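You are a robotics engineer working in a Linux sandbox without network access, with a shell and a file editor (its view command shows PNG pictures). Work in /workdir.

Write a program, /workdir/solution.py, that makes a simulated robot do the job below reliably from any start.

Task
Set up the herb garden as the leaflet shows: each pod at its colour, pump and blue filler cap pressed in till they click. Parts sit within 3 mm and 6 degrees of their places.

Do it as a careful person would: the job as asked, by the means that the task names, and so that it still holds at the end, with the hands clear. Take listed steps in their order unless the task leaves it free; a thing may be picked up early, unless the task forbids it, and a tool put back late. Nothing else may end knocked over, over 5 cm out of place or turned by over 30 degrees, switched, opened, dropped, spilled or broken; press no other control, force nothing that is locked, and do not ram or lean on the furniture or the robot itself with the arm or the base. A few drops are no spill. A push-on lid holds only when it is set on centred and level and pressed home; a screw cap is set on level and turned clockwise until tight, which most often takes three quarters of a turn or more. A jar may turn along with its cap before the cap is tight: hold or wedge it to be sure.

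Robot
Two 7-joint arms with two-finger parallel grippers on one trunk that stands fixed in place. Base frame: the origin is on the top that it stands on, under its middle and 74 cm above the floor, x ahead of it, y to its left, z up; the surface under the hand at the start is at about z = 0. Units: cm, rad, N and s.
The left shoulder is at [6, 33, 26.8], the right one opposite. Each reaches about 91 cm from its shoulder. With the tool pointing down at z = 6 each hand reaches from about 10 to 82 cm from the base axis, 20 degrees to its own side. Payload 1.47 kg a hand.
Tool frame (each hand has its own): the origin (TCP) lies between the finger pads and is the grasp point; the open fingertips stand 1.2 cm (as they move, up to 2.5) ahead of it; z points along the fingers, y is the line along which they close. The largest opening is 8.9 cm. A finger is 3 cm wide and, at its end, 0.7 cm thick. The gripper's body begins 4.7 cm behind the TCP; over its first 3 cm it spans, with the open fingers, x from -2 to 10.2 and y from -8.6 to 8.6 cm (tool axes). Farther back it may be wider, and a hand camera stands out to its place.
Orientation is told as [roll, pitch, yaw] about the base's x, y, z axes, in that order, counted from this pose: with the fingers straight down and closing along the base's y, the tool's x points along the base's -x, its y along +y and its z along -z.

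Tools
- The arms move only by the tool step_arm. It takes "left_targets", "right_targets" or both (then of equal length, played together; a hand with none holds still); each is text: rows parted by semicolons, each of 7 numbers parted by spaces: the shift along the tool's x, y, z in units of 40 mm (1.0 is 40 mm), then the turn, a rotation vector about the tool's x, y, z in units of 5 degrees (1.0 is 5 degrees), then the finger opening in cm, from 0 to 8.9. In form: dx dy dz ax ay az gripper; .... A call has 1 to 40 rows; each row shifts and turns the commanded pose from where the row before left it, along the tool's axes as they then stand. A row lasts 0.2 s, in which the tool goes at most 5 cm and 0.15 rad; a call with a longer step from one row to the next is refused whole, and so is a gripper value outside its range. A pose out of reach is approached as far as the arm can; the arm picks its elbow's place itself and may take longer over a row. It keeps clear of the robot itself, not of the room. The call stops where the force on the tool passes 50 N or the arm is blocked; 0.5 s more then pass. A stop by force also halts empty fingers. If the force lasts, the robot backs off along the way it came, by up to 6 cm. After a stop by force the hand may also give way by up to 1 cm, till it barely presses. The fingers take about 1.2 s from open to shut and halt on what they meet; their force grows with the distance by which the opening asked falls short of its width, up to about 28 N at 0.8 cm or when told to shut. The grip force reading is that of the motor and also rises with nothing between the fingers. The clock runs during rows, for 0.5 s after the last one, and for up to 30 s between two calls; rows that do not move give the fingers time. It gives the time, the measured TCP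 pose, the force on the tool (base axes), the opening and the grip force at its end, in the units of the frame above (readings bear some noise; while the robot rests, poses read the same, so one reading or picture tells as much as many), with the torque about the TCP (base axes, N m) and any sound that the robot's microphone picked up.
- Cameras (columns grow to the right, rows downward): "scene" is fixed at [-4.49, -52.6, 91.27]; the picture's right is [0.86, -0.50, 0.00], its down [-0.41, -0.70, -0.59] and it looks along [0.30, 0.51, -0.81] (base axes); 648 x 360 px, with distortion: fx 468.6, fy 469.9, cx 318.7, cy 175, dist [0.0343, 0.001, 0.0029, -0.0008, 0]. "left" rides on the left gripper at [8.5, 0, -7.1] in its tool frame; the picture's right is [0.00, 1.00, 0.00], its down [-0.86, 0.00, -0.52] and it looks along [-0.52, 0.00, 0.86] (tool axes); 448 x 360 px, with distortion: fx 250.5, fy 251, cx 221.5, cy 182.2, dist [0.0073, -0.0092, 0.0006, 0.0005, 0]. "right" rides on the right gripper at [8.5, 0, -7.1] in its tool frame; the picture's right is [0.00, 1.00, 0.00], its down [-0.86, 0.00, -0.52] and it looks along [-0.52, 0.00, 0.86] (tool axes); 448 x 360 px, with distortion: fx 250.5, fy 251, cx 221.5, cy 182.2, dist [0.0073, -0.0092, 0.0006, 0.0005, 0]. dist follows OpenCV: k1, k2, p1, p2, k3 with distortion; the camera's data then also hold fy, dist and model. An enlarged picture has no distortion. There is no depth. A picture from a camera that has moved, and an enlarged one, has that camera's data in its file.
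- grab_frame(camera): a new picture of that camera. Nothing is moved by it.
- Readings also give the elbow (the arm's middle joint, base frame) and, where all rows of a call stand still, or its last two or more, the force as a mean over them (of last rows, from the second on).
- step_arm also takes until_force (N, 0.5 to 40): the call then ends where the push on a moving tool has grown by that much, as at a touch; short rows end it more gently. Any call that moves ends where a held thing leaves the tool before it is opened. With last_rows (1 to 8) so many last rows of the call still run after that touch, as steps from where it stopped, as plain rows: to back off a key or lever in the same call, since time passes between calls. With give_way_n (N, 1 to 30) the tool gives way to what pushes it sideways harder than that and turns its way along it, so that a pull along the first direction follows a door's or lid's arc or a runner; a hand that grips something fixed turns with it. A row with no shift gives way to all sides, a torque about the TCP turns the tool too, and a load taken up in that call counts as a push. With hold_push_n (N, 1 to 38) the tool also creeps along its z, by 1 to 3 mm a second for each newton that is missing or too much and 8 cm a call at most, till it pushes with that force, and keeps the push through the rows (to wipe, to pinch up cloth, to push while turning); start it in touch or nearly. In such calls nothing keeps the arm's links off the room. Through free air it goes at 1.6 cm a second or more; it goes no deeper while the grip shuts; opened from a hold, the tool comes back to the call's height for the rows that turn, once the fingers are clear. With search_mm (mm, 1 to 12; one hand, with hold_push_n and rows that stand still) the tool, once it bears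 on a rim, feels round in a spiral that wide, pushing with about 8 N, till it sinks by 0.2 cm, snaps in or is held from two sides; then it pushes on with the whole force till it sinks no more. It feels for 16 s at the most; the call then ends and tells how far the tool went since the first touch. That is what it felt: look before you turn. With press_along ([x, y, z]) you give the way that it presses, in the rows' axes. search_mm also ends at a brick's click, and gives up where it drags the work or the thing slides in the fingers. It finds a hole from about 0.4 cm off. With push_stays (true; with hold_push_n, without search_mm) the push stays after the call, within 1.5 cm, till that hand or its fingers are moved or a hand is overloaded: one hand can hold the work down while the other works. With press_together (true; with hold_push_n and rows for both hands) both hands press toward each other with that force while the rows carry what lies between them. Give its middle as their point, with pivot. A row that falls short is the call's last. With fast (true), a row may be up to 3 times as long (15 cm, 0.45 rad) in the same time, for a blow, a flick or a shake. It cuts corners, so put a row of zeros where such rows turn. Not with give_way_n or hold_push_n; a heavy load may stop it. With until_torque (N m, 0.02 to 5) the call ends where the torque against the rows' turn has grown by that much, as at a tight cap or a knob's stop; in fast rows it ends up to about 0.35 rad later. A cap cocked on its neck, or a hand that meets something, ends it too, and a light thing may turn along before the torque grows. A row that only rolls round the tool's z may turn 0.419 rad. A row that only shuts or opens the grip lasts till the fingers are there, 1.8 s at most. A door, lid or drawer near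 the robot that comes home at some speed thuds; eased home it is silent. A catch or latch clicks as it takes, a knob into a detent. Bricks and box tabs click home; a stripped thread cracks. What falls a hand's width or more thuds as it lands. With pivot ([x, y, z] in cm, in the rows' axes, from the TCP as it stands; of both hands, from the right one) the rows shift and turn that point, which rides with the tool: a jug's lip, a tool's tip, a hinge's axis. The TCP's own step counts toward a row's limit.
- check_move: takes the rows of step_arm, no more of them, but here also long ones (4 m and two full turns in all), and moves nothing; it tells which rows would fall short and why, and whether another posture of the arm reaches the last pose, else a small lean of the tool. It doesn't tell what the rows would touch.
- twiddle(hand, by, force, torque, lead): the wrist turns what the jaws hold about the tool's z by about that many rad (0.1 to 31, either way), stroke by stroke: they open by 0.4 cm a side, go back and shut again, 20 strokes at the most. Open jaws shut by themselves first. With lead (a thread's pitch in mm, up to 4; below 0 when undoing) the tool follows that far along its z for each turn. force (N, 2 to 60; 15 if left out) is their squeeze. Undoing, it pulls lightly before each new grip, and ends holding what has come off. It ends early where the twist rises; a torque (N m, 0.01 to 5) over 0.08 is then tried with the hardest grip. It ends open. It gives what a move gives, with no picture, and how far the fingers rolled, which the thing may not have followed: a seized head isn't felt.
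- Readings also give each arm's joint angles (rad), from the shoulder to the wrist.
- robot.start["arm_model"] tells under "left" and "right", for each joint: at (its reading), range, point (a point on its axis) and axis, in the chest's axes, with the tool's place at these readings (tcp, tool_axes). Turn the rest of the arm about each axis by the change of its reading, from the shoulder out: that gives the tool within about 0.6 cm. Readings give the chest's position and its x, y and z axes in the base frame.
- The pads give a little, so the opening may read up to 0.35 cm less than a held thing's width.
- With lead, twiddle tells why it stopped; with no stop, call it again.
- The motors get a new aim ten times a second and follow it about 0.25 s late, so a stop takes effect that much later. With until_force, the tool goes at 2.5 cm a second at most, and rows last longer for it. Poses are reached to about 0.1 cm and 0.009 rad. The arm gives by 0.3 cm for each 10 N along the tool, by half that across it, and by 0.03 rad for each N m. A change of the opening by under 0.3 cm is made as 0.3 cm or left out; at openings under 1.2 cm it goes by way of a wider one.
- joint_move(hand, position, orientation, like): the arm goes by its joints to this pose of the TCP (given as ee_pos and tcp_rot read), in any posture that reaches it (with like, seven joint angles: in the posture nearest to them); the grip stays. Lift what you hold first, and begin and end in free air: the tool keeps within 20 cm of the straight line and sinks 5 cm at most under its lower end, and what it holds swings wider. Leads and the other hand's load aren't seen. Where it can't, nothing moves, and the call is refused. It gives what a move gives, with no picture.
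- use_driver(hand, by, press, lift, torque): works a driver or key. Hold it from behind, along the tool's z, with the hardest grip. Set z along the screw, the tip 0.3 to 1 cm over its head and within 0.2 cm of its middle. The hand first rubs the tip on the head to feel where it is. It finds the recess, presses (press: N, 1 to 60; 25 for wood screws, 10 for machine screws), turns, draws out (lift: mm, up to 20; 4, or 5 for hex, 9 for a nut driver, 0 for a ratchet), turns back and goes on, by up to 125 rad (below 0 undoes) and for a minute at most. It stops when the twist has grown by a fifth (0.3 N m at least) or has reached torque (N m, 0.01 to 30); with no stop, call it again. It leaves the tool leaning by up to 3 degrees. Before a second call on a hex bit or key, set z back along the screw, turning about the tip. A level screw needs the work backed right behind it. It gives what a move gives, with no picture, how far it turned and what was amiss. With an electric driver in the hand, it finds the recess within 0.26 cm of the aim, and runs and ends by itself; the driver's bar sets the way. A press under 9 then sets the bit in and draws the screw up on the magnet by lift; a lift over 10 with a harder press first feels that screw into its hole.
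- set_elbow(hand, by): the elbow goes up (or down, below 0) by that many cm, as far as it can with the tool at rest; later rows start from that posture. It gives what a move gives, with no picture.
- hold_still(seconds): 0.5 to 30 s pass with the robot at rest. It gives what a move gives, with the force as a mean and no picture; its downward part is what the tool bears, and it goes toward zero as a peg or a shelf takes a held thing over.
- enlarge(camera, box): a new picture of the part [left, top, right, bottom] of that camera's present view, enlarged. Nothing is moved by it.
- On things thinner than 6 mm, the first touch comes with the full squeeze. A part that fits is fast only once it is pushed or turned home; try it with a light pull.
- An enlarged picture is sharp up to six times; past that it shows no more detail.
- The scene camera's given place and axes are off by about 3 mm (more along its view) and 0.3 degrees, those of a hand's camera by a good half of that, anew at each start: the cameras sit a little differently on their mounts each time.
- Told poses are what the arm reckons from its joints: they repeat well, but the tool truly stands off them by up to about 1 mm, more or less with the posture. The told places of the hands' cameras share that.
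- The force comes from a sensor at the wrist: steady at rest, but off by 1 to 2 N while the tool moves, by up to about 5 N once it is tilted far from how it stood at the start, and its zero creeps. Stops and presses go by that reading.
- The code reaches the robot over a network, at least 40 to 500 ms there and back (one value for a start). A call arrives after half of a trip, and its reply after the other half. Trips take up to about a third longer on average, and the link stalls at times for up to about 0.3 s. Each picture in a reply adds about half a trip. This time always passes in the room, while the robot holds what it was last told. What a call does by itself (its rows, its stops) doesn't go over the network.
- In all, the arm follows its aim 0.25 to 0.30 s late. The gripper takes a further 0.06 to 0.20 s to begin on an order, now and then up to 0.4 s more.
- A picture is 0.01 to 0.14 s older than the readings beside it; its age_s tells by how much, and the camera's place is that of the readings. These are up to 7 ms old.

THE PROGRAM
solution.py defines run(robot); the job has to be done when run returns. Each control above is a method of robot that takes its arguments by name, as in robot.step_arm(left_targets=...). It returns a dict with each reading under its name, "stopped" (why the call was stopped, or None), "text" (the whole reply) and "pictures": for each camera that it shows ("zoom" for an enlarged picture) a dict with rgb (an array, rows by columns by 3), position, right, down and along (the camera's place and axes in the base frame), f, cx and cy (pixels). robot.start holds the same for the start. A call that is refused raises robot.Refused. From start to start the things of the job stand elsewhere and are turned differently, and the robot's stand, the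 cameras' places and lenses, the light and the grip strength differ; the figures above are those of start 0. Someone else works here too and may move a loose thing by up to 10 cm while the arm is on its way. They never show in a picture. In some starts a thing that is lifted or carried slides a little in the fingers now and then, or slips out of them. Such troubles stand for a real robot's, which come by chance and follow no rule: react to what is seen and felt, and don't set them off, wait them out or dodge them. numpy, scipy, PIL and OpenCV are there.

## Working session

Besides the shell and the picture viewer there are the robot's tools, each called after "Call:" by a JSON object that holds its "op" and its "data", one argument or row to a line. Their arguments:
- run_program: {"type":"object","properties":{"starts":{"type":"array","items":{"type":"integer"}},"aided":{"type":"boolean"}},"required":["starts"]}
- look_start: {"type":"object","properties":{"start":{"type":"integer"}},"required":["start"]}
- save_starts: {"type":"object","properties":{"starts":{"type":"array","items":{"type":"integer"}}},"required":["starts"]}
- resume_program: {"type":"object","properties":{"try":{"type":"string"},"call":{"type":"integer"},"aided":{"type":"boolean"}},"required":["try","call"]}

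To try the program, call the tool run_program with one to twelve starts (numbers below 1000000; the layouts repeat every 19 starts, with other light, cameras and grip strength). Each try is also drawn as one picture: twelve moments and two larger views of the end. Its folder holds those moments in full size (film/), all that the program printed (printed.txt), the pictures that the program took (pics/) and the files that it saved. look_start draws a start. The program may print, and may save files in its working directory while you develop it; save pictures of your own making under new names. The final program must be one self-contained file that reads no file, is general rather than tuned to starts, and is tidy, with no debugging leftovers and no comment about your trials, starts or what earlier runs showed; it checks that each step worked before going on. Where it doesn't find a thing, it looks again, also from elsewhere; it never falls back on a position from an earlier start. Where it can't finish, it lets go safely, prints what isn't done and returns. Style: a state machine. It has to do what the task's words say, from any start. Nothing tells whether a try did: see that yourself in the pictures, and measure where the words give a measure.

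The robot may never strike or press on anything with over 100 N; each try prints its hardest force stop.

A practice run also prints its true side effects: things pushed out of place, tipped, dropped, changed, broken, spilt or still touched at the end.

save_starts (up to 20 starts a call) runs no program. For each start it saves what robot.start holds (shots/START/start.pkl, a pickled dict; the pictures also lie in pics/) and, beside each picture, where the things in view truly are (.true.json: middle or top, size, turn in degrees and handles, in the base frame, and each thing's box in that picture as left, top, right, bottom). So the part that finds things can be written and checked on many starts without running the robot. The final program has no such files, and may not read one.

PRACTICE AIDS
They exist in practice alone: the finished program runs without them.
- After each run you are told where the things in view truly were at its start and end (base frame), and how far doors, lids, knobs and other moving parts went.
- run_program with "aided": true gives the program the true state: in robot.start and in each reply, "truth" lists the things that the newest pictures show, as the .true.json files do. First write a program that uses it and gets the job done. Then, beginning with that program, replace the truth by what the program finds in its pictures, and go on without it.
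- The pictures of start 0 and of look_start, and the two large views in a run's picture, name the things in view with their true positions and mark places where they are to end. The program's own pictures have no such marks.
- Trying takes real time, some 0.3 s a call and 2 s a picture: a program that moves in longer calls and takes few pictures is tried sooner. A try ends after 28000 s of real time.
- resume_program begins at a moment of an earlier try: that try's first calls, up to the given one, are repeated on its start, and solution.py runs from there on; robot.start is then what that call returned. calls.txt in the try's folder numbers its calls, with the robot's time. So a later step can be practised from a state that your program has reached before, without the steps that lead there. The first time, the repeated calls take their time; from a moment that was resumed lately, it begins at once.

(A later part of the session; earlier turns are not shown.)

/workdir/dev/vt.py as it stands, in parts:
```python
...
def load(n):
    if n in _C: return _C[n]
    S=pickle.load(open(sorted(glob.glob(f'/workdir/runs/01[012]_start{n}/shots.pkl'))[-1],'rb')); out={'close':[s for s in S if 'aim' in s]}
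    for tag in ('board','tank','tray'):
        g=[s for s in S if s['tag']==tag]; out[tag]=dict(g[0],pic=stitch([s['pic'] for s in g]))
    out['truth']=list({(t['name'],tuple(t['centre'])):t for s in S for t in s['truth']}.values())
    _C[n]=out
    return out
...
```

```bash
cd /workdir/dev; cat src/g_job.py; cat z_dev.py; cat tr.sh; cat lv.py
```

```text
# ---------------------------------------------------------------- the job

MOST_FAILURES = 10
FIRST_LOOKS = (("right", 28, -24, -0.5), ("left", 33, 34, 0.5), ("left", 36, 4, 0.0))
MORE_LOOKS = (("right", 36, -6, -1.2), ("left", 38, 44, 1.4), ("right", 32, -38, -1.4), ("right", 22, -18, 2.5),
              ("left", 24, 22, -2.5), ("left", 50, 28, 2.0), ("right", 50, -28, -2.0))


class GardenMoved(Trouble):
    """The tank is not where it was last seen."""


class State(enum.Enum):
    SURVEY, CHOOSE, INSPECT, APPROACH, PICK, AIM, ALIGN, INSERT, PRESS, CHECK, SET_ASIDE, RECOVER, FINISH, END = range(14)


class Step:
    """A line of the leaflet: one of the parts goes to its seat on the base."""

    def __init__(self, parts, base, seat, depth, drops=(0.0,), snug=False, clicks=0.0, aside=(0, 0, 0), sag=0.0):
        """depth: how far the part goes in. drops: from how high it may be let go. snug: it takes a second look from
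        close by to get it in. clicks: the height at which it is pressed, if it has to be. aside: where it is held,
        off its seat, for the camera to see the base. sag: by how much (rad) its own weight makes it lean."""
        self.parts, self.base, self.seat, self.depth, self.drops = parts, base, seat, depth, drops
        self.snug, self.clicks, self.aside, self.sag = snug, clicks, np.array(aside), sag
        self.name, self.part, self.failures = f"{parts[0].name} on the {base.name}", parts[0], 0
        self.pressed = self.done = False

    def goal(self):
        return upright(carry(self.base.pose, self.seat), split(self.base.pose[:3, :3])[0])

    def mouth(self):
        """The part of the base by which the aim is taken."""
        return carry(self.goal(), grid((-2.5, 2.5), (-2.5, 2.5), self.depth) - 0.7 * self.aside)

    def targets(self):
        count = self.part.turns or 24
        return [Target(self.goal() @ upright(UP * drop, k * 2 * np.pi / count), 2 * drop)
                for k in range(count) for drop in self.drops]

    def errors(self, pose):
        """How far a pose of the part is from the seat: sideways, upward, and in its angle."""
        off = inverse(self.goal()) @ pose
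        yaw = wrap(split(off[:3, :3])[0] * self.part.turns) / max(self.part.turns, 1)
        x, y, z = carry(off, self.part.middle * UP) - self.part.middle * UP
        return np.hypot(x, y), z, np.hypot(tilt_of(off), yaw)

    def seats(self, pose):
        sideways, height, angle = self.errors(pose)
        return sideways < 0.3 + 12 * self.sag and abs(height) < 0.4 and angle < 0.1 + self.sag


def leaflet_steps(world):
    tank, deck = world.tank, world.deck
    return [Step([world.pump], tank, SEAT, 0.5, snug=True, clicks=PUMP_TOP),
            Step([deck], tank, (0, 0, TANK_TOP), 0.7, snug=True, aside=(0, -9, 0)),
            *(Step([pod], deck, (*hole, DECK_TOP - BASKET), BASKET, (0, 0.3, 0.6)) for pod, hole in zip(world.pods, HOLES.values())),
            *(Step(world.cones, pod, (0, 0, 0.4), 3.9, (0.7, 1.0, 1.3)) for pod in world.pods),
            *(Step(world.domes, pod, (0, 0, FLANGE_TOP), 1.35, (0, 0.3)) for pod in world.pods),
            Step([world.cap], deck, (*FILLER, DECK_TOP - PLUG), PLUG, snug=True, clicks=CAP_TOP),
            Step([world.post], tank, (0, SOCKET_Y, TANK_TOP - TENON), TENON, snug=True, sag=0.02),
            Step([world.hood], world.post, (0, 0, POST_LENGTH - TENON), TENON, snug=True, sag=0.04)]


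class Job:
    """The state machine. Each state is a method that checks its own work and names the next state."""

    def __init__(self, robot):
        self.robot = robot
        self.world = World([np.array(robot.start["arm_model"][side]["point"][0]) for side in ("left", "right")])
        self.hands = {side: Hand(robot, side, self.world) for side in ("left", "right")}
        self.hand = self.hands["right"]
        self.steps = leaflet_steps(self.world)
        self.step = self.steps[0]
        self.views, self.to_seat = [], False
        self.trouble = self.grip = self.placing = self.picked_at = None

    def run(self):
        state = State.SURVEY
        while state is not State.END:
            try:
                state = getattr(self, state.name.lower())()
            except (Trouble, self.robot.Refused) as trouble:
                print(f"{self.step.name}: {trouble}")
                self.trouble = trouble
                self.step.failures += 1
                if state is State.FINISH:
                    state = State.END
                else:
                    state = State.RECOVER if self.step.failures < 2 * MOST_FAILURES else State.FINISH
        undone = [step.name for step in self.steps if not step.done]
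        print("Not done: " + "; ".join(undone) if undone else "The herb garden is set up.")

    def use(self, side):
        """Work with the hand on this side; the other one gets out of the way."""
        if self.hands[side] is not self.hand:
            self.hand.park()
            self.hand = self.hands[side]
        return self.hand

    def look_out(self, side, x, y, yaw):
        hand = self.use(side)
        hand.look_at(np.array([x, y, 0.0]), 48, yaw)
        return hand.eye.wide_view()

    def survey(self):
        """Find what is missing: first near where it was, then all over the table, then from further places."""
        world, part, views = self.world, self.step.part, []
        wanted = [world.tank, part] if world.overviews else world.things
        rounds = [FIRST_LOOKS, *([look] for look in MORE_LOOKS)]
        if part.lost_at is not None:
            rounds.insert(0, [(self.hand.side, *part.lost_at[:2], None)])
        for looks in rounds:
            views += [self.look_out(*look) for look in looks]
            world.take_stock(views[-len(looks):])
            if all(thing.pose is not None for thing in wanted):
                return State.CHOOSE
        world.find_missing(views, LIKELY)
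        if world.tank.pose is None or part.pose is None:
            part.failures += 1
            raise Trouble("it is nowhere to be seen")
        return State.CHOOSE

    def choose(self):
        """Take up the first line of the leaflet that is not done."""
        step = next((step for step in self.steps if not step.done), None)
        if step is None or step.failures >= MOST_FAILURES:
            return State.FINISH
        if step is not self.step:
            for hand in self.hands.values():
                hand.failed_at.clear()
        self.step = step
        step.part = min((part for part in step.parts if not part.placed), key=lambda part: part.failures)
        if step.part.pose is None or self.world.tank.pose is None:
            return State.SURVEY
        self.use("left" if step.part.centre()[1] > 0 else "right")
        return State.INSPECT

    def inspect(self):
        """Look closely at the part from above."""
        hand, world, step, part = self.hand, self.world, self.step, self.step.part
        hand.look_at(part.centre(), 18 + 1.4 * part.radius, but=part)
        self.views = [hand.eye.close_view(part.box(), 2.5)]
        if step.errors(part.pose)[0] < 1.5 and self.sits(self.views[0]):
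            return State.CHOOSE if step.done else State.PRESS
        score, pose = world.search(part, self.views, world.floors(part), [part.pose])
        if score < SURE:
            hand.failed_at.append(hand.pose)
            part.not_at.append(part.centre())
            part.lose()
            raise Trouble("it is not where it was")
        world.block(self.views, part)
        part.settle(pose, self.views)
        return State.APPROACH

    def plan(self):
        """Choose the hand and the grip: straight for the seat if that can be done, else by way of a free place."""
        step, part = self.step, self.step.part
        sides = [side for side, hand in self.hands.items() if np.linalg.norm(part.centre() - hand.base) < 75]
        sides.sort(key=lambda side: side != self.hand.side)
        for attitude, side in itertools.product(("seated", "upright", "lying"), sides):
            self.to_seat = attitude == "seated"
            targets = step.targets() if self.to_seat else self.hands[side].rests_for(part, attitude)
            most_pitch = np.pi if attitude == "lying" else 0.35 if self.to_seat and step.clicks else 1.2
            choices = self.hands[side].good_grips(part, targets, most_pitch)
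            self.grip = choices and self.use(side).reachable_grip(part, choices)
            if self.grip:
                return
        part.failures += 1
        raise Trouble("neither hand can get at it")

    def approach(self):
        """Hover over the part and make sure of its place from this second side."""
        world, part = self.world, self.step.part
        self.plan()
        hand, planned = self.hand, part.pose
        hand.make_room(planned @ self.grip.pose, self.grip.width)
        hand.travel(drawn_back(planned @ self.grip.pose))
        self.views.append(hand.eye.close_view(part.box(), 1.5))
        if not world.confirm(part, self.views[-1:]) or apart(planned, part.pose)[0] > 1.2:
            hand.failed_at.append(planned @ self.grip.pose)
            raise Trouble("it is no longer where it was")
        world.block(self.views, part)
        part.settle(part.pose, self.views)
        if not part.turns:
            part.pose = part.turned(part.pose, turn_between(planned[:3, 2], part.pose[:3, 2]) @ planned[:3, :3] @ part.pose[:3, :3].T)
        for shorter in (0, 0.15, 0.3):
            grip = self.grip._replace(pose=drawn_back(self.grip.pose, shorter))
            if shorter < part.hold[1] and hand.make_room(part.pose @ grip.pose, grip.width):
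                self.grip = grip
                return State.PICK
        if len(self.views) > 3:
            raise Trouble("there is no room for the fingers")
        return State.APPROACH

    def pick(self):
        hand, part = self.hand, self.step.part
        pose, self.picked_at = part.pose @ self.grip.pose, part.pose
        hand.failed_at.append(pose)
        hand.go([drawn_back(pose)])
        hand.feel_way(pose)
        hand.take(part, self.grip)
        hand.failed_at.pop()
        hand.go([shifted(hand.pose, 3 * UP)], 1.0)
        return State.AIM if self.to_seat else State.SET_ASIDE

    def aim(self):
        """Hold the part over its seat and see both at once."""
        hand, world, step, part = self.hand, self.world, self.step, self.step.part
        target = hand.plan_target(step.targets())
        if target is None:
            return State.SET_ASIDE
        held = lifted(target.pose @ frame(step.aside), part.shape.skin, max(CRUISE, step.goal()[2, 3] + step.depth + 4))
        hand.travel(held @ hand.grip.pose @ frame([-1.5, 0, 0]))
        anchor = world.garden()[1]
        if not world.follow_garden(hand.eye.close_view(anchor.box(), 1.0), anchor):
            raise GardenMoved("the garden is not where it was")
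        hand.measure_grip(hand.eye.close_view(part.box(), 1.0))
        target = hand.plan_target(step.targets())
        if target is None:
            return State.SET_ASIDE
        self.placing = inverse(step.goal()) @ target.pose
        release = self.release()
        hand.go(hand.swing(hand.pose, frame([*release[:2, 3], hand.pose[2, 3]], release[:3, :3])))
        return State.ALIGN if step.snug else State.INSERT

    def release(self):
        return self.step.goal() @ self.placing @ self.hand.grip.pose

    def align(self):
        """See the part and its seat once more, from just above it."""
        hand, step = self.hand, self.step
        hand.feel_way(shifted(self.release(), UP * (step.depth + 1.8) + 0.2 * step.goal()[:3, :3] @ step.aside))
        view = hand.eye.close_view(np.vstack([carry(step.part.pose, step.part.hold[0] + circle(2, 0, 4)), step.mouth()]), 1.0)
        hand.measure_grip(view)
        self.world.adjust_garden(view, step.base)
        return State.INSERT

    def insert(self):
        """Lower the part until it bears; feel for the way in if it stops short, and press home what clicks."""
        hand, step, part = self.hand, self.step, self.step.part
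        release, drop = self.release(), self.placing[2, 3]
        hand.feel_way(shifted(release, UP * (step.depth - drop + 0.7)))
        hand.follow([shifted(release, -0.4 * UP * (drop < 0.1))], 0.3, until_force=TOUCH)
        slack = drop + max(0.3 * step.depth, 0.25)
        if step.errors(part.pose)[1] > slack:
            step.pressed = hand.push(10, search_mm=4 + 100 * step.sag)
        if step.errors(part.pose)[1] > slack and not step.pressed:
            raise Trouble("it does not go in")
        if step.clicks and not step.pressed:
            step.pressed = hand.push(16, 28)
        dragged = part.pose @ inverse(step.goal() @ self.placing)
        self.world.move_garden(step.base, dragged @ step.base.pose if step.snug else step.base.pose)
        part.pose = step.goal()
        hand.let_go()
        return State.CHECK

    def sits(self, view):
        step = self.step
        self.world.adjust_garden(view, self.world.garden()[1])
        pose = self.world.find_seated(step.part, step.goal(), view)
        if not (step.clicks and step.pressed) and (pose is None or not step.seats(pose)):
            return False
        step.part.pose = step.goal()
        step.part.placed = step.done = step.pressed or not step.clicks
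        return True

    def check(self):
        """See that the part sits at its place."""
        step, part = self.step, self.step.part
        if not self.sits(self.hand.eye.close_view(part.box(), 1.5)):
            part.upset = True
            raise Trouble("it does not sit right")
        return State.CHOOSE if step.done else State.PRESS

    def press(self):
        """Press the part home with the fingertips."""
        hand, step, part = self.hand, self.step, self.step.part
        obstacles, top = self.world.obstacles(part), carry(step.goal(), UP * step.clicks)
        poses = [frame(top, tool_axes(yaw)) @ frame([0, 0, -finger_tip(1.3)]) for yaw in np.arange(24) * np.pi / 12]
        poses = cheapest_first(poses, hand.strain, lambda pose: crowding(obstacles, carry(pose, hand_skin(1.3))), 8)
        pose = next((pose for _, pose in poses if hand.reaches([*hand.way_to(pose), pose])), None)
        if pose is None:
            raise Trouble("the fingers cannot get at it to press it")
        hand.set_opening(1.3)
        hand.travel(drawn_back(pose))
        hand.feel_way(drawn_back(pose, 1.0))
        hand.follow([drawn_back(pose, -0.5)], 0.3, until_force=TOUCH)
        step.pressed = hand.push(38) or step.failures >= 2
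        hand.go([drawn_back(pose)], 1.0)
        if not step.pressed:
            raise Trouble("it has not clicked")
        return State.CHECK

    def set_aside(self):
        """Stand the part on a free place, or else put it back, so that it can be gripped anew."""
        hand, part = self.hand, self.step.part
        target = (hand.plan_target(hand.rests_for(part, "upright")) or hand.plan_target(hand.rests_for(part, "lying"))
                  or Target(self.picked_at, 0))
        hand.travel(shifted(target.pose @ hand.grip.pose, 5 * UP))
        hand.measure_grip(hand.eye.close_view(part.box(), 1.0))
        release = target.pose @ hand.grip.pose
        hand.follow([shifted(release, 4 * UP), shifted(release, -0.4 * UP)], 0.4, until_force=TOUCH)
        if hand.pose[2, 3] > release[2, 3] + 1.5:
            raise Trouble("something is in the way where it was to be set down")
        hand.let_go()
        self.step.failures += 1
        return State.CHOOSE

    def recover(self):
        """Get the hand clear after a trouble, and take up the work from what is known."""
        hand, step = self.hand, self.step
        if isinstance(self.trouble, Slipped):
            hand.load.lose()
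            hand.load = None
        if not hand.load and hand.opening < hand.gap - 0.2:
            hand.set_opening(hand.gap + 0.6)
        if lifted(hand.pose, hand.skin(hand.load, hand.grip), CRUISE)[2, 3] > hand.pose[2, 3] + 1 or step.base is self.world.post:
            hand.follow([shifted(hand.pose, 4 * UP) if hand.load else drawn_back(hand.pose)], 1.0)
        if isinstance(self.trouble, GardenMoved):
            hand.look_at(self.world.tank.centre(), 42, but=self.world.tank)
            self.world.find_garden(hand.eye.wide_view())
        if hand.load:
            return State.AIM if self.to_seat and step.failures % 3 and step.failures < MOST_FAILURES else State.SET_ASIDE
        return State.CHOOSE

    def finish(self):
        """Leave the hand empty and clear of the work."""
        hand = self.hand
        if hand.load:
            hand.follow([shifted(hand.pose, -UP * hand.pose[2, 3])], 0.4, until_force=TOUCH)
            hand.let_go()
        hand.park()
        return State.END


def run(robot):
    Job(robot).run()


# ---------------------------------------------------------------- DEV ONLY
import pickle, time, traceback
np.set_printoptions(precision=2, suppress=True, linewidth=200)
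_LOG = open('log.txt', 'w'); _N = [0, 0]; _T0 = time.time(); _JOB = []
def log(*a):
    print(*a, file=_LOG, flush=True)
def desc(T):
    if T is None: return 'None'
    return '%s y%.1f t%.1f' % (T[:3, 3].round(2), np.degrees(split(T[:3, :3])[0]), np.degrees(tilt_of(T)))
def _truth(thing):
    tr = _N[2] if len(_N) > 2 else None
    if not tr or thing.pose is None: return ''
    key = thing.name.split()[0]
    c = [t for t in tr if key in t['name'] and (key != 'pod')]
    if not c: return ''
    off = {'tank': [0, 1.2, 3.6], 'hood': [0, -4.3, 1.45]}.get(key)
    mid = carry(thing.pose, off) if off else thing.centre()
    t = min(c, key=lambda t: np.linalg.norm(mid - t['centre']))
    return ' TRUE d%s yaw %s tilt %s' % ((mid - t['centre']).round(2), t['yaw'], t['tilt'])
class _Robot:
    def __init__(self, robot): self.r = robot; self.start = robot.start; self.Refused = robot.Refused
    def __getattr__(self, name):
        f = getattr(self.r, name)
        def call(**kw):
            _N[0] += 1
            try: r = f(**kw)
            except self.Refused as e:
                log('   #%d %s REFUSED %s' % (_N[0], name, str(e)[:200])); raise
            if r.get('truth') and name == 'enlarge': _N[2:] = [r['truth']]
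            if name == 'check_move' and 'fall short' in r['text']: log('   #%d check: %s' % (_N[0], r['text'][:130].replace('\n', ' ')))
            if name == 'step_arm':
                side = 'left' if 'left_targets' in kw else 'right'; o = {k: v for k, v in kw.items() if 'targets' not in k and k != 'press_along'}
                extra = {k: v for k, v in r.items() if not k.startswith(('left_', 'right_', 'left joints', 'right joints', 'chest')) and k not in ('text', 'pictures', 'truth', 'clock', 'stopped')}
                self.after = 3 if 'hold_push_n' in o else self.__dict__.get('after', 0) - 1
                if r['stopped'] or self.after > 0 or extra:
                    log('   #%d t%.0f %s %s F%s gap %s %s | %s %s' % (_N[0], r['clock'], o, np.array(r[side + '_ee_pos']), np.array(r[side + '_force']), r[side + '_finger_gap'], 'STOP' if r['stopped'] else '', str(r['stopped'] or '').split('): ')[-1][:60].replace('the force on the tool changed by as much as was asked; the c', 'touch'), str({k: v for k, v in extra.items() if not k.startswith('stopped')})[:200] if extra else ''))
            return r
        return call
def _wrap(cls, name, after):
    f = getattr(cls, name)
    def g(self, *a, **k):
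        r = f(self, *a, **k); after(self, r, *a, **k); return r
    setattr(cls, name, g)
def _state(name):
    f = getattr(Job, name)
    def g(self):
        n0, t0 = _N[0], time.process_time(); _F0 = self.hand.force
        if name == 'choose': _dump(self)
        if name != 'choose': log('%s [%s] %s call %d  real %.0f' % (name.upper(), self.step.name, self.hand.side, n0, time.time() - _T0))
        try: r = f(self)
        except Trouble as e:
            log('  !! TROUBLE', type(e).__name__, e); raise
        except Exception:
            log(traceback.format_exc()); raise
        if time.process_time() - t0 > 6: log('  cpu %.0f' % (time.process_time() - t0))
        p = self.step.part
        if name == 'survey':
            for t in self.world.things: log('    ', t.name, desc(t.pose))
        if name in ('inspect', 'approach'): log('  part', desc(p.pose), _truth(p))
        if name == 'approach':
            T = p.pose @ self.grip.pose
            log('  grip to_seat', self.to_seat, 'pitch %.0f lean %.0f twist %.2f open %.1f' % (np.degrees(np.arccos(-np.clip(self.grip.pose[2, 2], -1, 1))), np.degrees(np.arccos(-np.clip(T[2, 2], -1, 1))), self.hand.twist(T), self.hand.opening), carry(inverse(self.grip.pose), p.hold[0]))
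        if name == 'pick': log('  gap', self.hand.gap, 'F before', _F0, 'after', self.hand.force)
        if name in ('aim', 'align'): log('  tank', desc(self.world.tank.pose), _truth(self.world.tank), '| part', _truth(p))
        return r
    setattr(Job, name, g)
for _s in State:
    if _s is not State.END: _state(_s.name.lower())
def _saved(self, view, *a, **k):
    _N[1] += 1; view.n = _N[1]
    cv2.imwrite('v%03d.jpg' % _N[1], view.rgb[..., ::-1], [cv2.IMWRITE_JPEG_QUALITY, 97])
    w = _JOB[0].world
    pickle.dump(dict(camera=view.camera, focal=view.focal, centre=view.centre, tool=self.arm.pose, gap=self.arm.gap, side=self.arm.side, call=_N[0],
                     world=[(t.pose, t.placed) for t in w.things], names=[t.name for t in w.things], part=w.things.index(_JOB[0].step.part)), open('v%03d.pkl' % _N[1], 'wb'))
_wrap(Eye, 'close_view', _saved); _wrap(Eye, 'wide_view', _saved)
_wrap(Eye, 'take_bearings', lambda s, r, v: log('  mount', (s.mount - s.told_mount)[:3, 3], np.degrees(turn_vector(s.mount[:3, :3] @ s.told_mount[:3, :3].T))))
_wrap(World, 'search', lambda s, r, t, views, *a, **k: log('  search v%d %s %.2f' % (views[-1].n, t.name, r[0])))
def _change(a, b): return '%s %s' % (b[:3, 3] - a[:3, 3], np.degrees(turn_vector(b[:3, :3] @ a[:3, :3].T)).round(1))
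_adjust = World.adjust_garden
def adjust_garden(self, view, an):
    a = an.pose; _adjust(self, view, an)
    log('  adjust v%d %s rate %.2f' % (view.n, an.name, rate(an.shape, an.pose, [view])[0]), _change(a, an.pose), _truth(self.tank))
World.adjust_garden = adjust_garden
_confirm, _follow, _measure, _letgo, _seats = World.confirm, World.follow_garden, Hand.measure_grip, Hand.let_go, Step.seats
def confirm(self, thing, views):
    a = thing.pose; r = _confirm(self, thing, views)
    log('  confirm v%d %s %s merit %.2f' % (views[-1].n, thing.name, r, thing.merit(thing.pose, views)), _change(a, thing.pose), _truth(thing)); return r
def follow_garden(self, view, anchor):
    a = anchor.pose; r = _follow(self, view, anchor)
    log('  follow v%d %s %s merit %.2f' % (view.n, anchor.name, r, anchor.merit(anchor.pose, [view])), _change(a, anchor.pose)); return r
def measure_grip(self, view):
    a = inverse(self.grip.pose); r = _measure(self, view)
    log('  in hand v%d %s merit %.2f' % (view.n, r, self.load.merit(self.load.pose, [view])), _change(a, inverse(self.grip.pose))); return r
def let_go(self):
    log('  let go: errors', np.array(_JOB[0].step.errors(self.pose @ inverse(self.grip.pose))), 'F', self.force); return _letgo(self)
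def seats(self, pose):
    e = np.array(self.errors(pose))
    if e[0] < 2: log('  seats?', e)
    return _seats(self, pose)
_wrap(World, 'find_seated', lambda s, r, t, seat, v: log('  seated v%d merit' % v.n, None if r is None else round(t.merit(r, [v]), 2), _truth(t)))
World.confirm, World.follow_garden, Hand.measure_grip, Hand.let_go, Step.seats = confirm, follow_garden, measure_grip, let_go, seats
_TA = ('pose', 'lost_at', 'not_at', 'failures', 'placed', 'upset'); _SA = ('failures', 'pressed', 'done')
def _dump(job):
    st = {k: v for k, v in job.robot.start.items() if k not in ('pictures', 'truth')}
    st['pictures'] = {c: {k: (v.shape if k == 'rgb' else v) for k, v in p.items()} for c, p in job.robot.start['pictures'].items()}
    pickle.dump(dict(start=st, things=[{a: getattr(t, a) for a in _TA} for t in job.world.things], steps=[{a: getattr(s, a) for a in _SA} for s in job.steps],
                     hands={s: (h.eye.mount, h.eye.gains, h.opening) for s, h in job.hands.items()}, side=job.hand.side, step=job.steps.index(job.step),
                     overviews=[(getattr(v, 'folder', None), v.n) for v in job.world.overviews], n=_N[:2]), open('job_%d.pkl' % _N[0], 'wb'))
def _resume(robot):
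    import os
    path = open('/workdir/dev/resume.txt').read().strip(); d = pickle.load(open(path, 'rb')); r = _Robot(robot); r.start = d['start']
    for p in r.start['pictures'].values(): p['rgb'] = np.zeros(p['rgb'], np.uint8)
    job = Job(r); _JOB.append(job); _N[:2] = d['n']; reply = r.hold_still(seconds=0.5)
    for t, a in zip(job.world.things + job.steps, d['things'] + d['steps']): t.__dict__.update(a)
    for s, h in job.hands.items(): h.eye.mount, h.eye.gains, h.opening = d['hands'][s]; h.read(reply)
    job.hand, job.step = job.hands[d['side']], job.steps[d['step']]
    for folder, n in d['overviews']:
        folder = folder or os.path.dirname(path); m = pickle.load(open('%s/v%03d.pkl' % (folder, n), 'rb'))
        v = View(cv2.imread('%s/v%03d.jpg' % (folder, n))[..., ::-1].copy(), m['camera'], m['focal'], m['centre'], Shape().fill(fingers_shape(round(m['gap'], 1)), m['tool']))
        v.n, v.folder = n, folder; job.world.overviews.append(v)
    survey = job.survey
    def first():
        del job.survey; return State.CHOOSE
    job.survey = first
    return job
def run(robot):
    if robot.start.get('clock', 1) > 0.5: job = _resume(robot)
    else: job = Job(_Robot(robot)); _JOB.append(job)
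    job.run(); log('END real %.0f calls %d' % (time.time() - _T0, _N[0]))
#!/bin/bash
# tr.sh run "step regex" : log of the matching steps
awk -v pat="$2" '/^[A-Z_]+ \[/{on=($0 ~ pat)} on' /workdir/runs/$1/log.txt | grep -v "check: " | grep -v '^     ' | sed 's/ yaw [-0-9.]* tilt 0//g; s/  real [0-9]*//; s/\[[a-z ]* on the [a-z ]*\] //; s/'"'"'//g; s/the [a-z]* tool went since the first touch/went/; s/  */ /g' | cut -c1-170
# load saved dev views
import sys,pickle,time,glob
exec(''.join(open(f).read() for f in sorted(glob.glob('/workdir/dev/src/*.py'))))
np.set_printoptions(precision=2,suppress=True,linewidth=200)
def desc(T):
    if T is None: return 'None'
    return '%s y%.1f t%.1f' % (T[:3, 3].round(2), np.degrees(split(T[:3, :3])[0]), np.degrees(tilt_of(T)))
def rdir(run): return sorted(glob.glob(f'/workdir/runs/{run}'))[-1]
def newworld(): return World([np.array([6,33.,0]),np.array([6,-33.,0])])
def lv(run,n):
    d=pickle.load(open(f'{rdir(run)}/v{n:03d}.pkl','rb')); rgb=cv2.imread(f'{rdir(run)}/v{n:03d}.jpg')[...,::-1].copy()
    v=View(rgb,d['camera'],d['focal'],d['centre'],Shape().fill(fingers_shape(round(d['gap'],1)),d['tool'])); v.d=d; v.n=n
    return v
def world_at(v):
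    W=newworld(); names=v.d.get('names')
    for k,(p,pl) in enumerate(v.d['world']):
        t=W.things[k] if names is None else [t for t in W.things if t.name==names[k]][names[:k].count(names[k])]
        t.pose,t.placed=p,pl
        if k==v.d['part']: part=t
    return W,part
def overlay(view, items, k=1.5, label='', gamma=0.8):
    im=cv2.resize((255*(view.rgb/255.)**gamma).astype(np.uint8),None,fx=k,fy=k,interpolation=cv2.INTER_CUBIC)
    for shape,pose in items:
        if pose is None: continue
        pts,_,off,w=edge_offsets(shape,pose,view,0.06)
        if not len(pts): continue
        for (u,v),ww in zip((view.project(pts)[0]+0.5)*k-0.5,w):
            cv2.circle(im,(int(round(u*16)),int(round(v*16))),20,(0,255,0) if ww>0.4 else (255,0,0),-1,cv2.LINE_AA,4)
    cv2.putText(im,label,(3,16),0,0.55,(255,255,0),2)
    return im
def mont(ims,cols=3,out='/tmp/a.png'):
    h=max(i.shape[0] for i in ims); w=max(i.shape[1] for i in ims); M=np.zeros((h*((len(ims)+cols-1)//cols),w*cols,3),np.uint8)
    for k,i in enumerate(ims): M[h*(k//cols):h*(k//cols)+i.shape[0],w*(k%cols):w*(k%cols)+i.shape[1]]=i
    cv2.imwrite(out,M[...,::-1])
def tune(build,params,cases,rounds=3,step=0.08,spread=0.03):
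    P=dict(params)
    def score(P):
        sh=build(**P); tot=[]
        for p0,views,doubt,axes in cases:
            F=refine(sh,p0,views,doubt,axes,(0.25,0.15,0.08,0.04))
            w=np.concatenate([edge_offsets(sh,F,v,spread)[3] for v in views]); tot.append(w.mean() if len(w) else 0)
        return np.mean(tot)
    best=score(P); first=best
    for r in range(rounds):
        for k in P:
            for sg in (1,-1):
                moved=False
                while True:
                    Q=dict(P); Q[k]=round(P[k]+sg*step,3); s=score(Q)
                    if s>best+1e-4: P,best,moved=Q,s,True
                    else: break
                if moved: break
        step/=2
    print(build.__name__,len(cases),'%.3f->%.3f'%(first,best),P,flush=True); return P
def crop(v,items,point,half,size=480,label=''):
    u,d=v.project(np.array(point,float)); h=half*v.focal/d; k=size/(2*h); im=overlay(v,items,k,'')
    im=cv2.copyMakeBorder(im,size,size,size,size,0); c=((u+.5)*k).astype(int)+size; c=np.clip(c,size//2,np.array(im.shape[1::-1])-size//2)
    im=im[c[1]-size//2:c[1]+size//2,c[0]-size//2:c[0]+size//2].copy(); cv2.putText(im,label,(3,16),0,0.55,(255,255,0),2); return im
```

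```bash
cd /workdir/dev; sed -n 305,319p src/c_shapes.py; sed -n 1,22p src/d_vision.py; ls /workdir/runs; cat ed.py; cat /tmp/t2.py; ./tr.sh 017_start23 "cap on" | grep -v "stops so far" | head -80
```

```text
    shape, tip = Shape(0.2), finger_tip(gap)
    for side in (-1, 1):
        for half_width, inner, outer, low, high in ((1.5, 0, 0.7, 3.7, 0), (1.5, 0.7, 1.4, 5, 1.1),
                                                    (1.3, 0, 2.2, 6, 4), (0.8, 0, 4.6, 8.5, 5.5)):
            ys = sorted((side * (gap / 2 + inner), side * (gap / 2 + outer)))
            shape.box(span(half_width), ys, (tip - low, tip - high), outline=False)
    return shape


@functools.cache
def hand_skin(gap):
    """Points on the fingers, the gripper's body, its camera and the wrist, in the tool's frame."""
    body = Shape(0.45).box(span(2.7), span(5.6), (-9, -4.4)).box(span(4.1), span(5.6), (-15.5, -8.7))
    body.box((7.2, 11), span(1.8), (-10, -6)).box((3, 8), span(1), (-13, -8.6)).turned([(5.8, -30), (5.8, -15.5)])
    return np.vstack([fingers_shape(gap).skin, body.skin])


# ---------------------------------------------------------------- seeing

# Ranges of warmth (log red/blue), greenness (log green over the other two) and brightness.
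COLOURS = {
    "green": ((-0.3, 0.42), (0.12, 2), (15, 255)),
    "purple": ((-0.6, 0.28), (-2, -0.11), (12, 255)),
    "yellow": ((0.36, 3), (0.11, 2), (25, 255)),
    "red": ((0.33, 3), (-2, -0.13), (15, 255)),
    "blue": ((-3, -0.25), (-0.2, 0.6), (8, 255)),
    "white": ((-0.2, 0.27), (-0.08, 0.08), (105, 300)),
    "glass": ((-0.2, 0.24), (-0.01, 0.13), (45, 300)),
    "grey": ((-0.22, 0.2), (-0.08, 0.08), (-50, 190)),
    "peat": ((0.15, 0.8), (-0.12, 0.03), (-50, 92)),
    "table": ((0.17, 0.8), (-0.03, 0.08), (15, 230)),
    "board": ((0.2, 0.58), (0.0, 0.12), (70, 300)),
}
COLOUR_SOFTNESS = (0.04, 0.015, 7.0)
ANGLE_BINS = 12


002_start4
003_start4
004_start5
005_start5
006_start0
006_start1
006_start2
006_start3
006_start4
006_start5
006_start6
006_start7
006_start8
006_start9
007_start12
008_start0
009_start0
010_start19
011_start20
011_start21
011_start22
011_start23
011_start24
011_start25
011_start26
011_start27
011_start28
012_start29
012_start30
012_start31
012_start32
012_start33
012_start34
012_start35
012_start36
012_start37
013_start0
014_start0
014_start4
015_start0
015_start1
015_start2
015_start3
016_start0
016_start1
017_start2
017_start23
017_start26
017_start28
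def sub(f,*pairs):
    p='/workdir/dev/'+(f if '/' in f or f.startswith('z_') else 'src/'+f); s=open(p).read()
    for a,b in zip(pairs[::2],pairs[1::2]):
        assert s.count(a)==1,(f,s.count(a),a[:80]); s=s.replace(a,b)
    open(p,'w').write(s)
def between(f,a,b,new):
    p='/workdir/dev/src/'+f; s=open(p).read(); i=s.index(a); j=s.index(b,i) if b else len(s)
    open(p,'w').write(s[:i]+new+s[j:])
exec(open('/workdir/dev/lv.py').read())
ims=[]
for n in eval(sys.argv[2]):
    v=lv(sys.argv[1],n); W,p=world_at(v); W.block([v],p)
    ims.append(overlay(v,[(p.shape,p.pose)] if len(sys.argv)<4 else [],480/v.size[0],str(n)+' '+p.name))
mont(ims,3)
INSPECT right call 390
 search v83 cap 0.91
 part [ 26.28 -38.83 0.39] y95.8 t41.3 
APPROACH right call 393
 confirm v84 cap True merit 0.53 [0.2 0.15 0.88] [-1.2 3.2 -1.8] 
 part [ 26.22 -38.84 1.12] y94.9 t46.4 
 grip to_seat True pitch 15 lean 31 twist 0.53 open 4.4 [ 0.7 -0. 2.51]
PICK right call 396
 gap 2.76 F before [ 0.4 -0.3 0.5] after [ 0.7 -0.4 0.2]
AIM right call 400
 follow v85 deck True merit 0.77 [0.02 0.03 0. ] [0. 0. 0.]
 in hand v86 True merit 0.31 [0.25 0.01 0.14] [0.5 0.4 0.2]
 tank [33.48 1.64 0. ] y-90.9 t0.0 TRUE d[-0.03 0.02 0. ] | part 
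ALIGN right call 406
 in hand v87 True merit 0.32 [ 0.03 -0.02 0.01] [0.3 0.9 0.1]
 adjust v87 deck rate 0.93 [-0.01 -0.01 0. ] [ 0. 0. -0.] TRUE d[-0.04 0. 0. ]
 tank [33.47 1.62 0. ] y-90.9 t0.0 TRUE d[-0.04 0. 0. ] | part 
INSERT right call 408
 #412 t652 {until_force: 5.0} [37.43 -8.02 11.37] F[ 0.2 -0.8 1. ] gap 2.76 STOP | touch {}
 #413 t669 {hold_push_n: 10, search_mm: 4.0} [37.39 -8.01 11.03] F[ 1.7 -1.9 5.7] gap 2.76 | {went: [-0.02, -0.02, -0.33]}
 #414 t672 {hold_push_n: 2} [37.24 -7.95 11.02] F[ 0.6 -0.2 0.7] gap 2.76 | 
 !! TROUBLE Trouble it does not go in
RECOVER right call 414
 #415 t673 {} [37.21 -7.99 15.04] F[ 0.3 -0.3 0.4] gap 2.76 | 
AIM right call 415
 #417 t675 {} [38.53 -8.82 16.33] F[ 0.1 -0.2 0.3] gap 2.76 | 
 follow v88 deck True merit 0.76 [0.07 0.01 0. ] [0. 0. 0.4]
 in hand v89 True merit 0.32 [ 0.22 -0.01 0.12] [ 0. 5.9 -0. ]
 tank [33.53 1.63 0. ] y-90.5 t0.0 TRUE d[-0.07 0.12 0. ] | part 
ALIGN right call 421
 in hand v90 True merit 0.33 [ 0.01 -0. 0.02] [0.4 0.5 0. ]
 adjust v90 deck rate 0.94 [-0. -0.02 0. ] [0. 0. 0.] TRUE d[-0.07 0.11 0. ]
 tank [33.53 1.62 0. ] y-90.5 t0.0 TRUE d[-0.07 0.11 0. ] | part 
INSERT right call 425
 #429 t686 {until_force: 5.0} [37.24 -7.83 11.24] F[0.1 0.2 0.7] gap 2.76 STOP | touch {}
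 #430 t688 {hold_push_n: 16} [37.25 -7.82 11.21] F[-6.3 -3.5 16.2] gap 2.76 | 
 #431 t690 {hold_push_n: 28} [37.39 -7.83 11.07] F[-9. -6.7 26.4] gap 2.76 | 
 #432 t692 {hold_push_n: 2} [37.27 -7.88 11.09] F[0.2 0. 1. ] gap 2.76 | 
 let go: errors [0. 0.08 0. ] F [0.2 0. 1. ]
 #433 t694 {} [37.27 -7.88 11.08] F[ 0.2 -0.4 0.5] gap 4.37 | 
 #434 t695 {} [37.87 -8.56 18.08] F[ 0.2 -0.4 0.3] gap 4.37 | 
CHECK right call 434
 adjust v91 deck rate 0.96 [ 0.09 -0.06 0. ] [0. 0. 0.2] TRUE d[0.04 0.09 0. ]
 seated v91 merit 0.45 
 seats? [0.08 0. 0. ]
PRESS right call 435
 #439 t707 {until_force: 5.0} [36.34 -7.11 12.68] F[-0.2 -0.4 1.6] gap 1.24 STOP | touch {}
 !! TROUBLE Trouble the right hand did not get through (stopped in row 12 (right hand): the force on the tool changed by as much as was asked; the commanded pose now lies
RECOVER right call 439
INSPECT right call 440
 adjust v92 deck rate 0.92 [ 0.08 -0.07 0. ] [0. 0. 0.1] TRUE d[0.12 0.02 0. ]
 seated v92 merit 0.5 
 seats? [ 0.09 -0.01 0. ]
 part [36.37 -7.19 7.02] y-90.3 t0.0 
PRESS right call 443
 #450 t724 {until_force: 5.0} [36.41 -7.12 12.65] F[0.7 1. 2.5] gap 1.31 STOP | touch {}
 #451 t726 {hold_push_n: 38} [36.41 -6.9 12.52] F[-10.4 -4.9 37.9] gap 1.13 | 
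 #452 t727 {hold_push_n: 2} [36.33 -7.14 12.68] F[0.4 0. 1.1] gap 1.31 STOP | the held thing left the tool; the commanded pose is now the {}
 #453 t729 {} [36.41 -7.13 18.56] F[ 0.2 -0.3 0.2] gap 1.31 | 
CHECK right call 453
 adjust v93 deck rate 0.92 [-0.18 0. 0. ] [0. 0. 0.] TRUE d[-0.06 0.03 0. ]
 seated v93 merit 0.52 
 #455 t735 {} [ 23.77 -52.04 32.84] F[ 0.2 -0.3 0.5] gap 1.31 | 
```

```bash
cd /workdir/dev; export OMP_NUM_THREADS=1; python /tmp/t2.py 017_start23 "(83,84,86,87,91,93)"; cp /tmp/a.png /tmp/b.png;  python /tmp/t2.py 017_start23 "(83,84,86,87,91,93)" x; grep -i cap /workdir/shots/23/pics/*.true.json | head -3; ls /workdir/shots/23/pics; python - <<'E'
import json,glob
for s in range(19,38):
    for f in sorted(glob.glob(f'/workdir/shots/{s}/pics/*.true.json')):
        d=json.load(open(f))
        L=d if isinstance(d,list) else d.get('things',d)
        c=[t for t in L if 'cap' in t['name']]
        if c: print(s,c[0]); break
E
```

```text
grep: /workdir/shots/23/pics/*.true.json: No such file or directory
ls: cannot access '/workdir/shots/23/pics': No such file or directory
```

View /tmp/b.png

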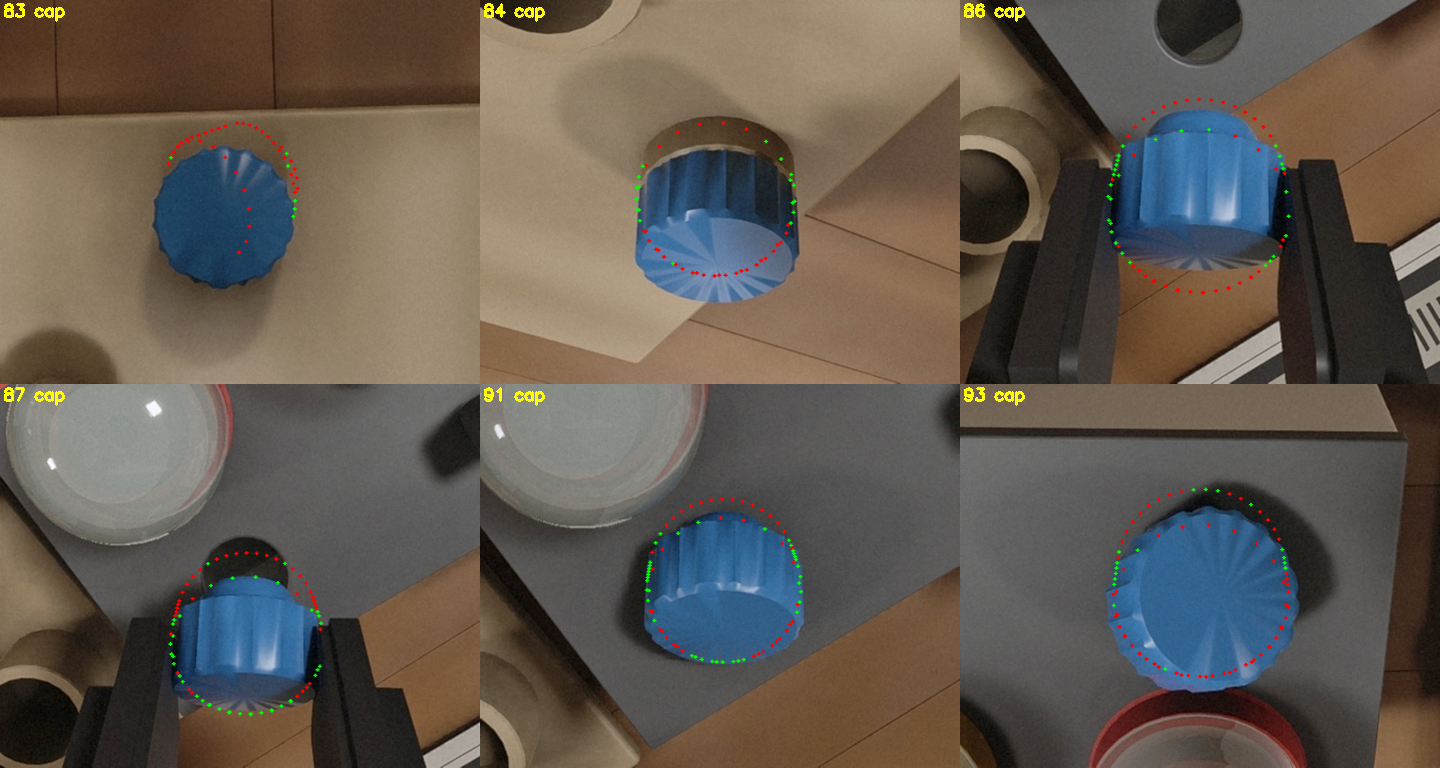

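```bash
cd /workdir; ls shots shots/3 shots/3/pics; python - <<'E'
import json,glob
for s in range(0,38):
    for f in sorted(glob.glob(f'/workdir/shots/{s}/pics/*.true.json')):
        d=json.load(open(f))
        L=d if isinstance(d,list) else d.get('things',d)
        c=[t for t in L if 'cap' in t['name']]
        if c: print(s,c[0]); break
E
python - <<'E'
import glob,pickle,re
for r in sorted(glob.glob('/workdir/runs/01[3-7]*')):
    L=[]
    for f in sorted(glob.glob(r+'/v*.pkl')):
        d=pickle.load(open(f,'rb'))
        n=d.get('names')
        if n and n[d['part']]=='cap': L.append(int(f[-7:-4]))
    print(r[-12:],L)
E
```

```text
shots:
0
1
10
11
12
13
14
15
16
17
18
2
3
4
5
6
7
8
9

shots/3:
pics
start.pkl

shots/3/pics:
000_left.json
000_left.png
000_left.true.json
000_right.json
000_right.png
000_right.true.json
000_scene.json
000_scene.png
000_scene.true.json
18 {'name': 'blue filler cap', 'centre': [35.2, -44.9, 1.0], 'size': [2.8, 2.8, 2.0], 'yaw': -3.0, 'tilt': 0, 'foot_top_z': [0.0, 2.0]}
s/013_start0 []
s/014_start0 []
s/014_start4 []
s/015_start0 [76, 77, 78, 79, 80, 81]
s/015_start1 [75, 76, 77, 78, 79, 80]
s/015_start2 []
s/015_start3 [88, 89, 90, 91, 92, 93]
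s/016_start0 []
s/016_start1 []
s/017_start2 [88, 89, 90, 91, 92, 93, 94, 95, 96, 97, 98, 99, 100, 101, 102, 103, 104, 105, 106, 107, 108, 109, 110, 111, 112, 113, 114]
/017_start23 [83, 84, 85, 86, 87, 88, 89, 90, 91, 92, 93]
/017_start26 [99, 100, 101, 102, 103, 104]
/017_start28 [85, 86, 87, 88, 89, 90]
```

```bash
cd /workdir/dev; cat /tmp/f2.py; ls /workdir/runs/011_start20; cat /workdir/runs/011_start20/log.txt | head -60; ls /tmp/*.pkl
```

```text
exec(open('/workdir/dev/vt.py').read())
import sys
for n in eval(sys.argv[1]):
    D=cal(n); V=[mkview(D[t]) for t in('board','tank','tray')]; W=World([np.array([6,33.]),np.array([6,-33.])]); t0=time.time(); out=[]; res={}
    for k,t in enumerate(W.things):
        m,p=W.search(t,V)
        if p is None: out.append(t.name+' NONE'); continue
        t.pose=p
        key={'leaflet':'zz','lamp board':'zz','pod board':'zz'}.get(t.name,t.name.split()[0])
        tr=[x for x in D['truth'] if key in x['name']]; e=''
        if tr:
            err=min(np.linalg.norm((t.centre()-x['centre'])[:2]) for x in tr)
            if err>0.7: e='!%.1f'%err
        if t.name=='pump' and t.centre()[1]<30 or t.name=='cap' and t.centre()[1]>-20: e='!%s'%t.centre()
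        if e or m<.33: out.append('%s %.2f%s%s'%(t.name[:5],m,' t%.0f'%np.degrees(tilt_of(t.pose)) if tilt_of(t.pose)>.1 else '',e))
    print(n,'%.0fs'%(time.time()-t0),' | '.join(out),flush=True)
    pickle.dump([t.pose for t in W.things],open(f'/tmp/W{n}.pkl','wb'))
calls.txt
film.png
printed.txt
shots.pkl
solution.py
/tmp/W19.pkl
/tmp/W20.pkl
/tmp/W21.pkl
/tmp/W22.pkl
/tmp/W23.pkl
/tmp/W24.pkl
/tmp/W25.pkl
/tmp/W26.pkl
/tmp/W27.pkl
/tmp/W28.pkl
/tmp/W29.pkl
/tmp/W30.pkl
/tmp/W31.pkl
/tmp/W32.pkl
/tmp/W33.pkl
/tmp/W34.pkl
/tmp/W35.pkl
/tmp/W36.pkl
/tmp/W37.pkl
/tmp/reach.pklcat: /workdir/runs/011_start20/log.txt: No such file or directory
```

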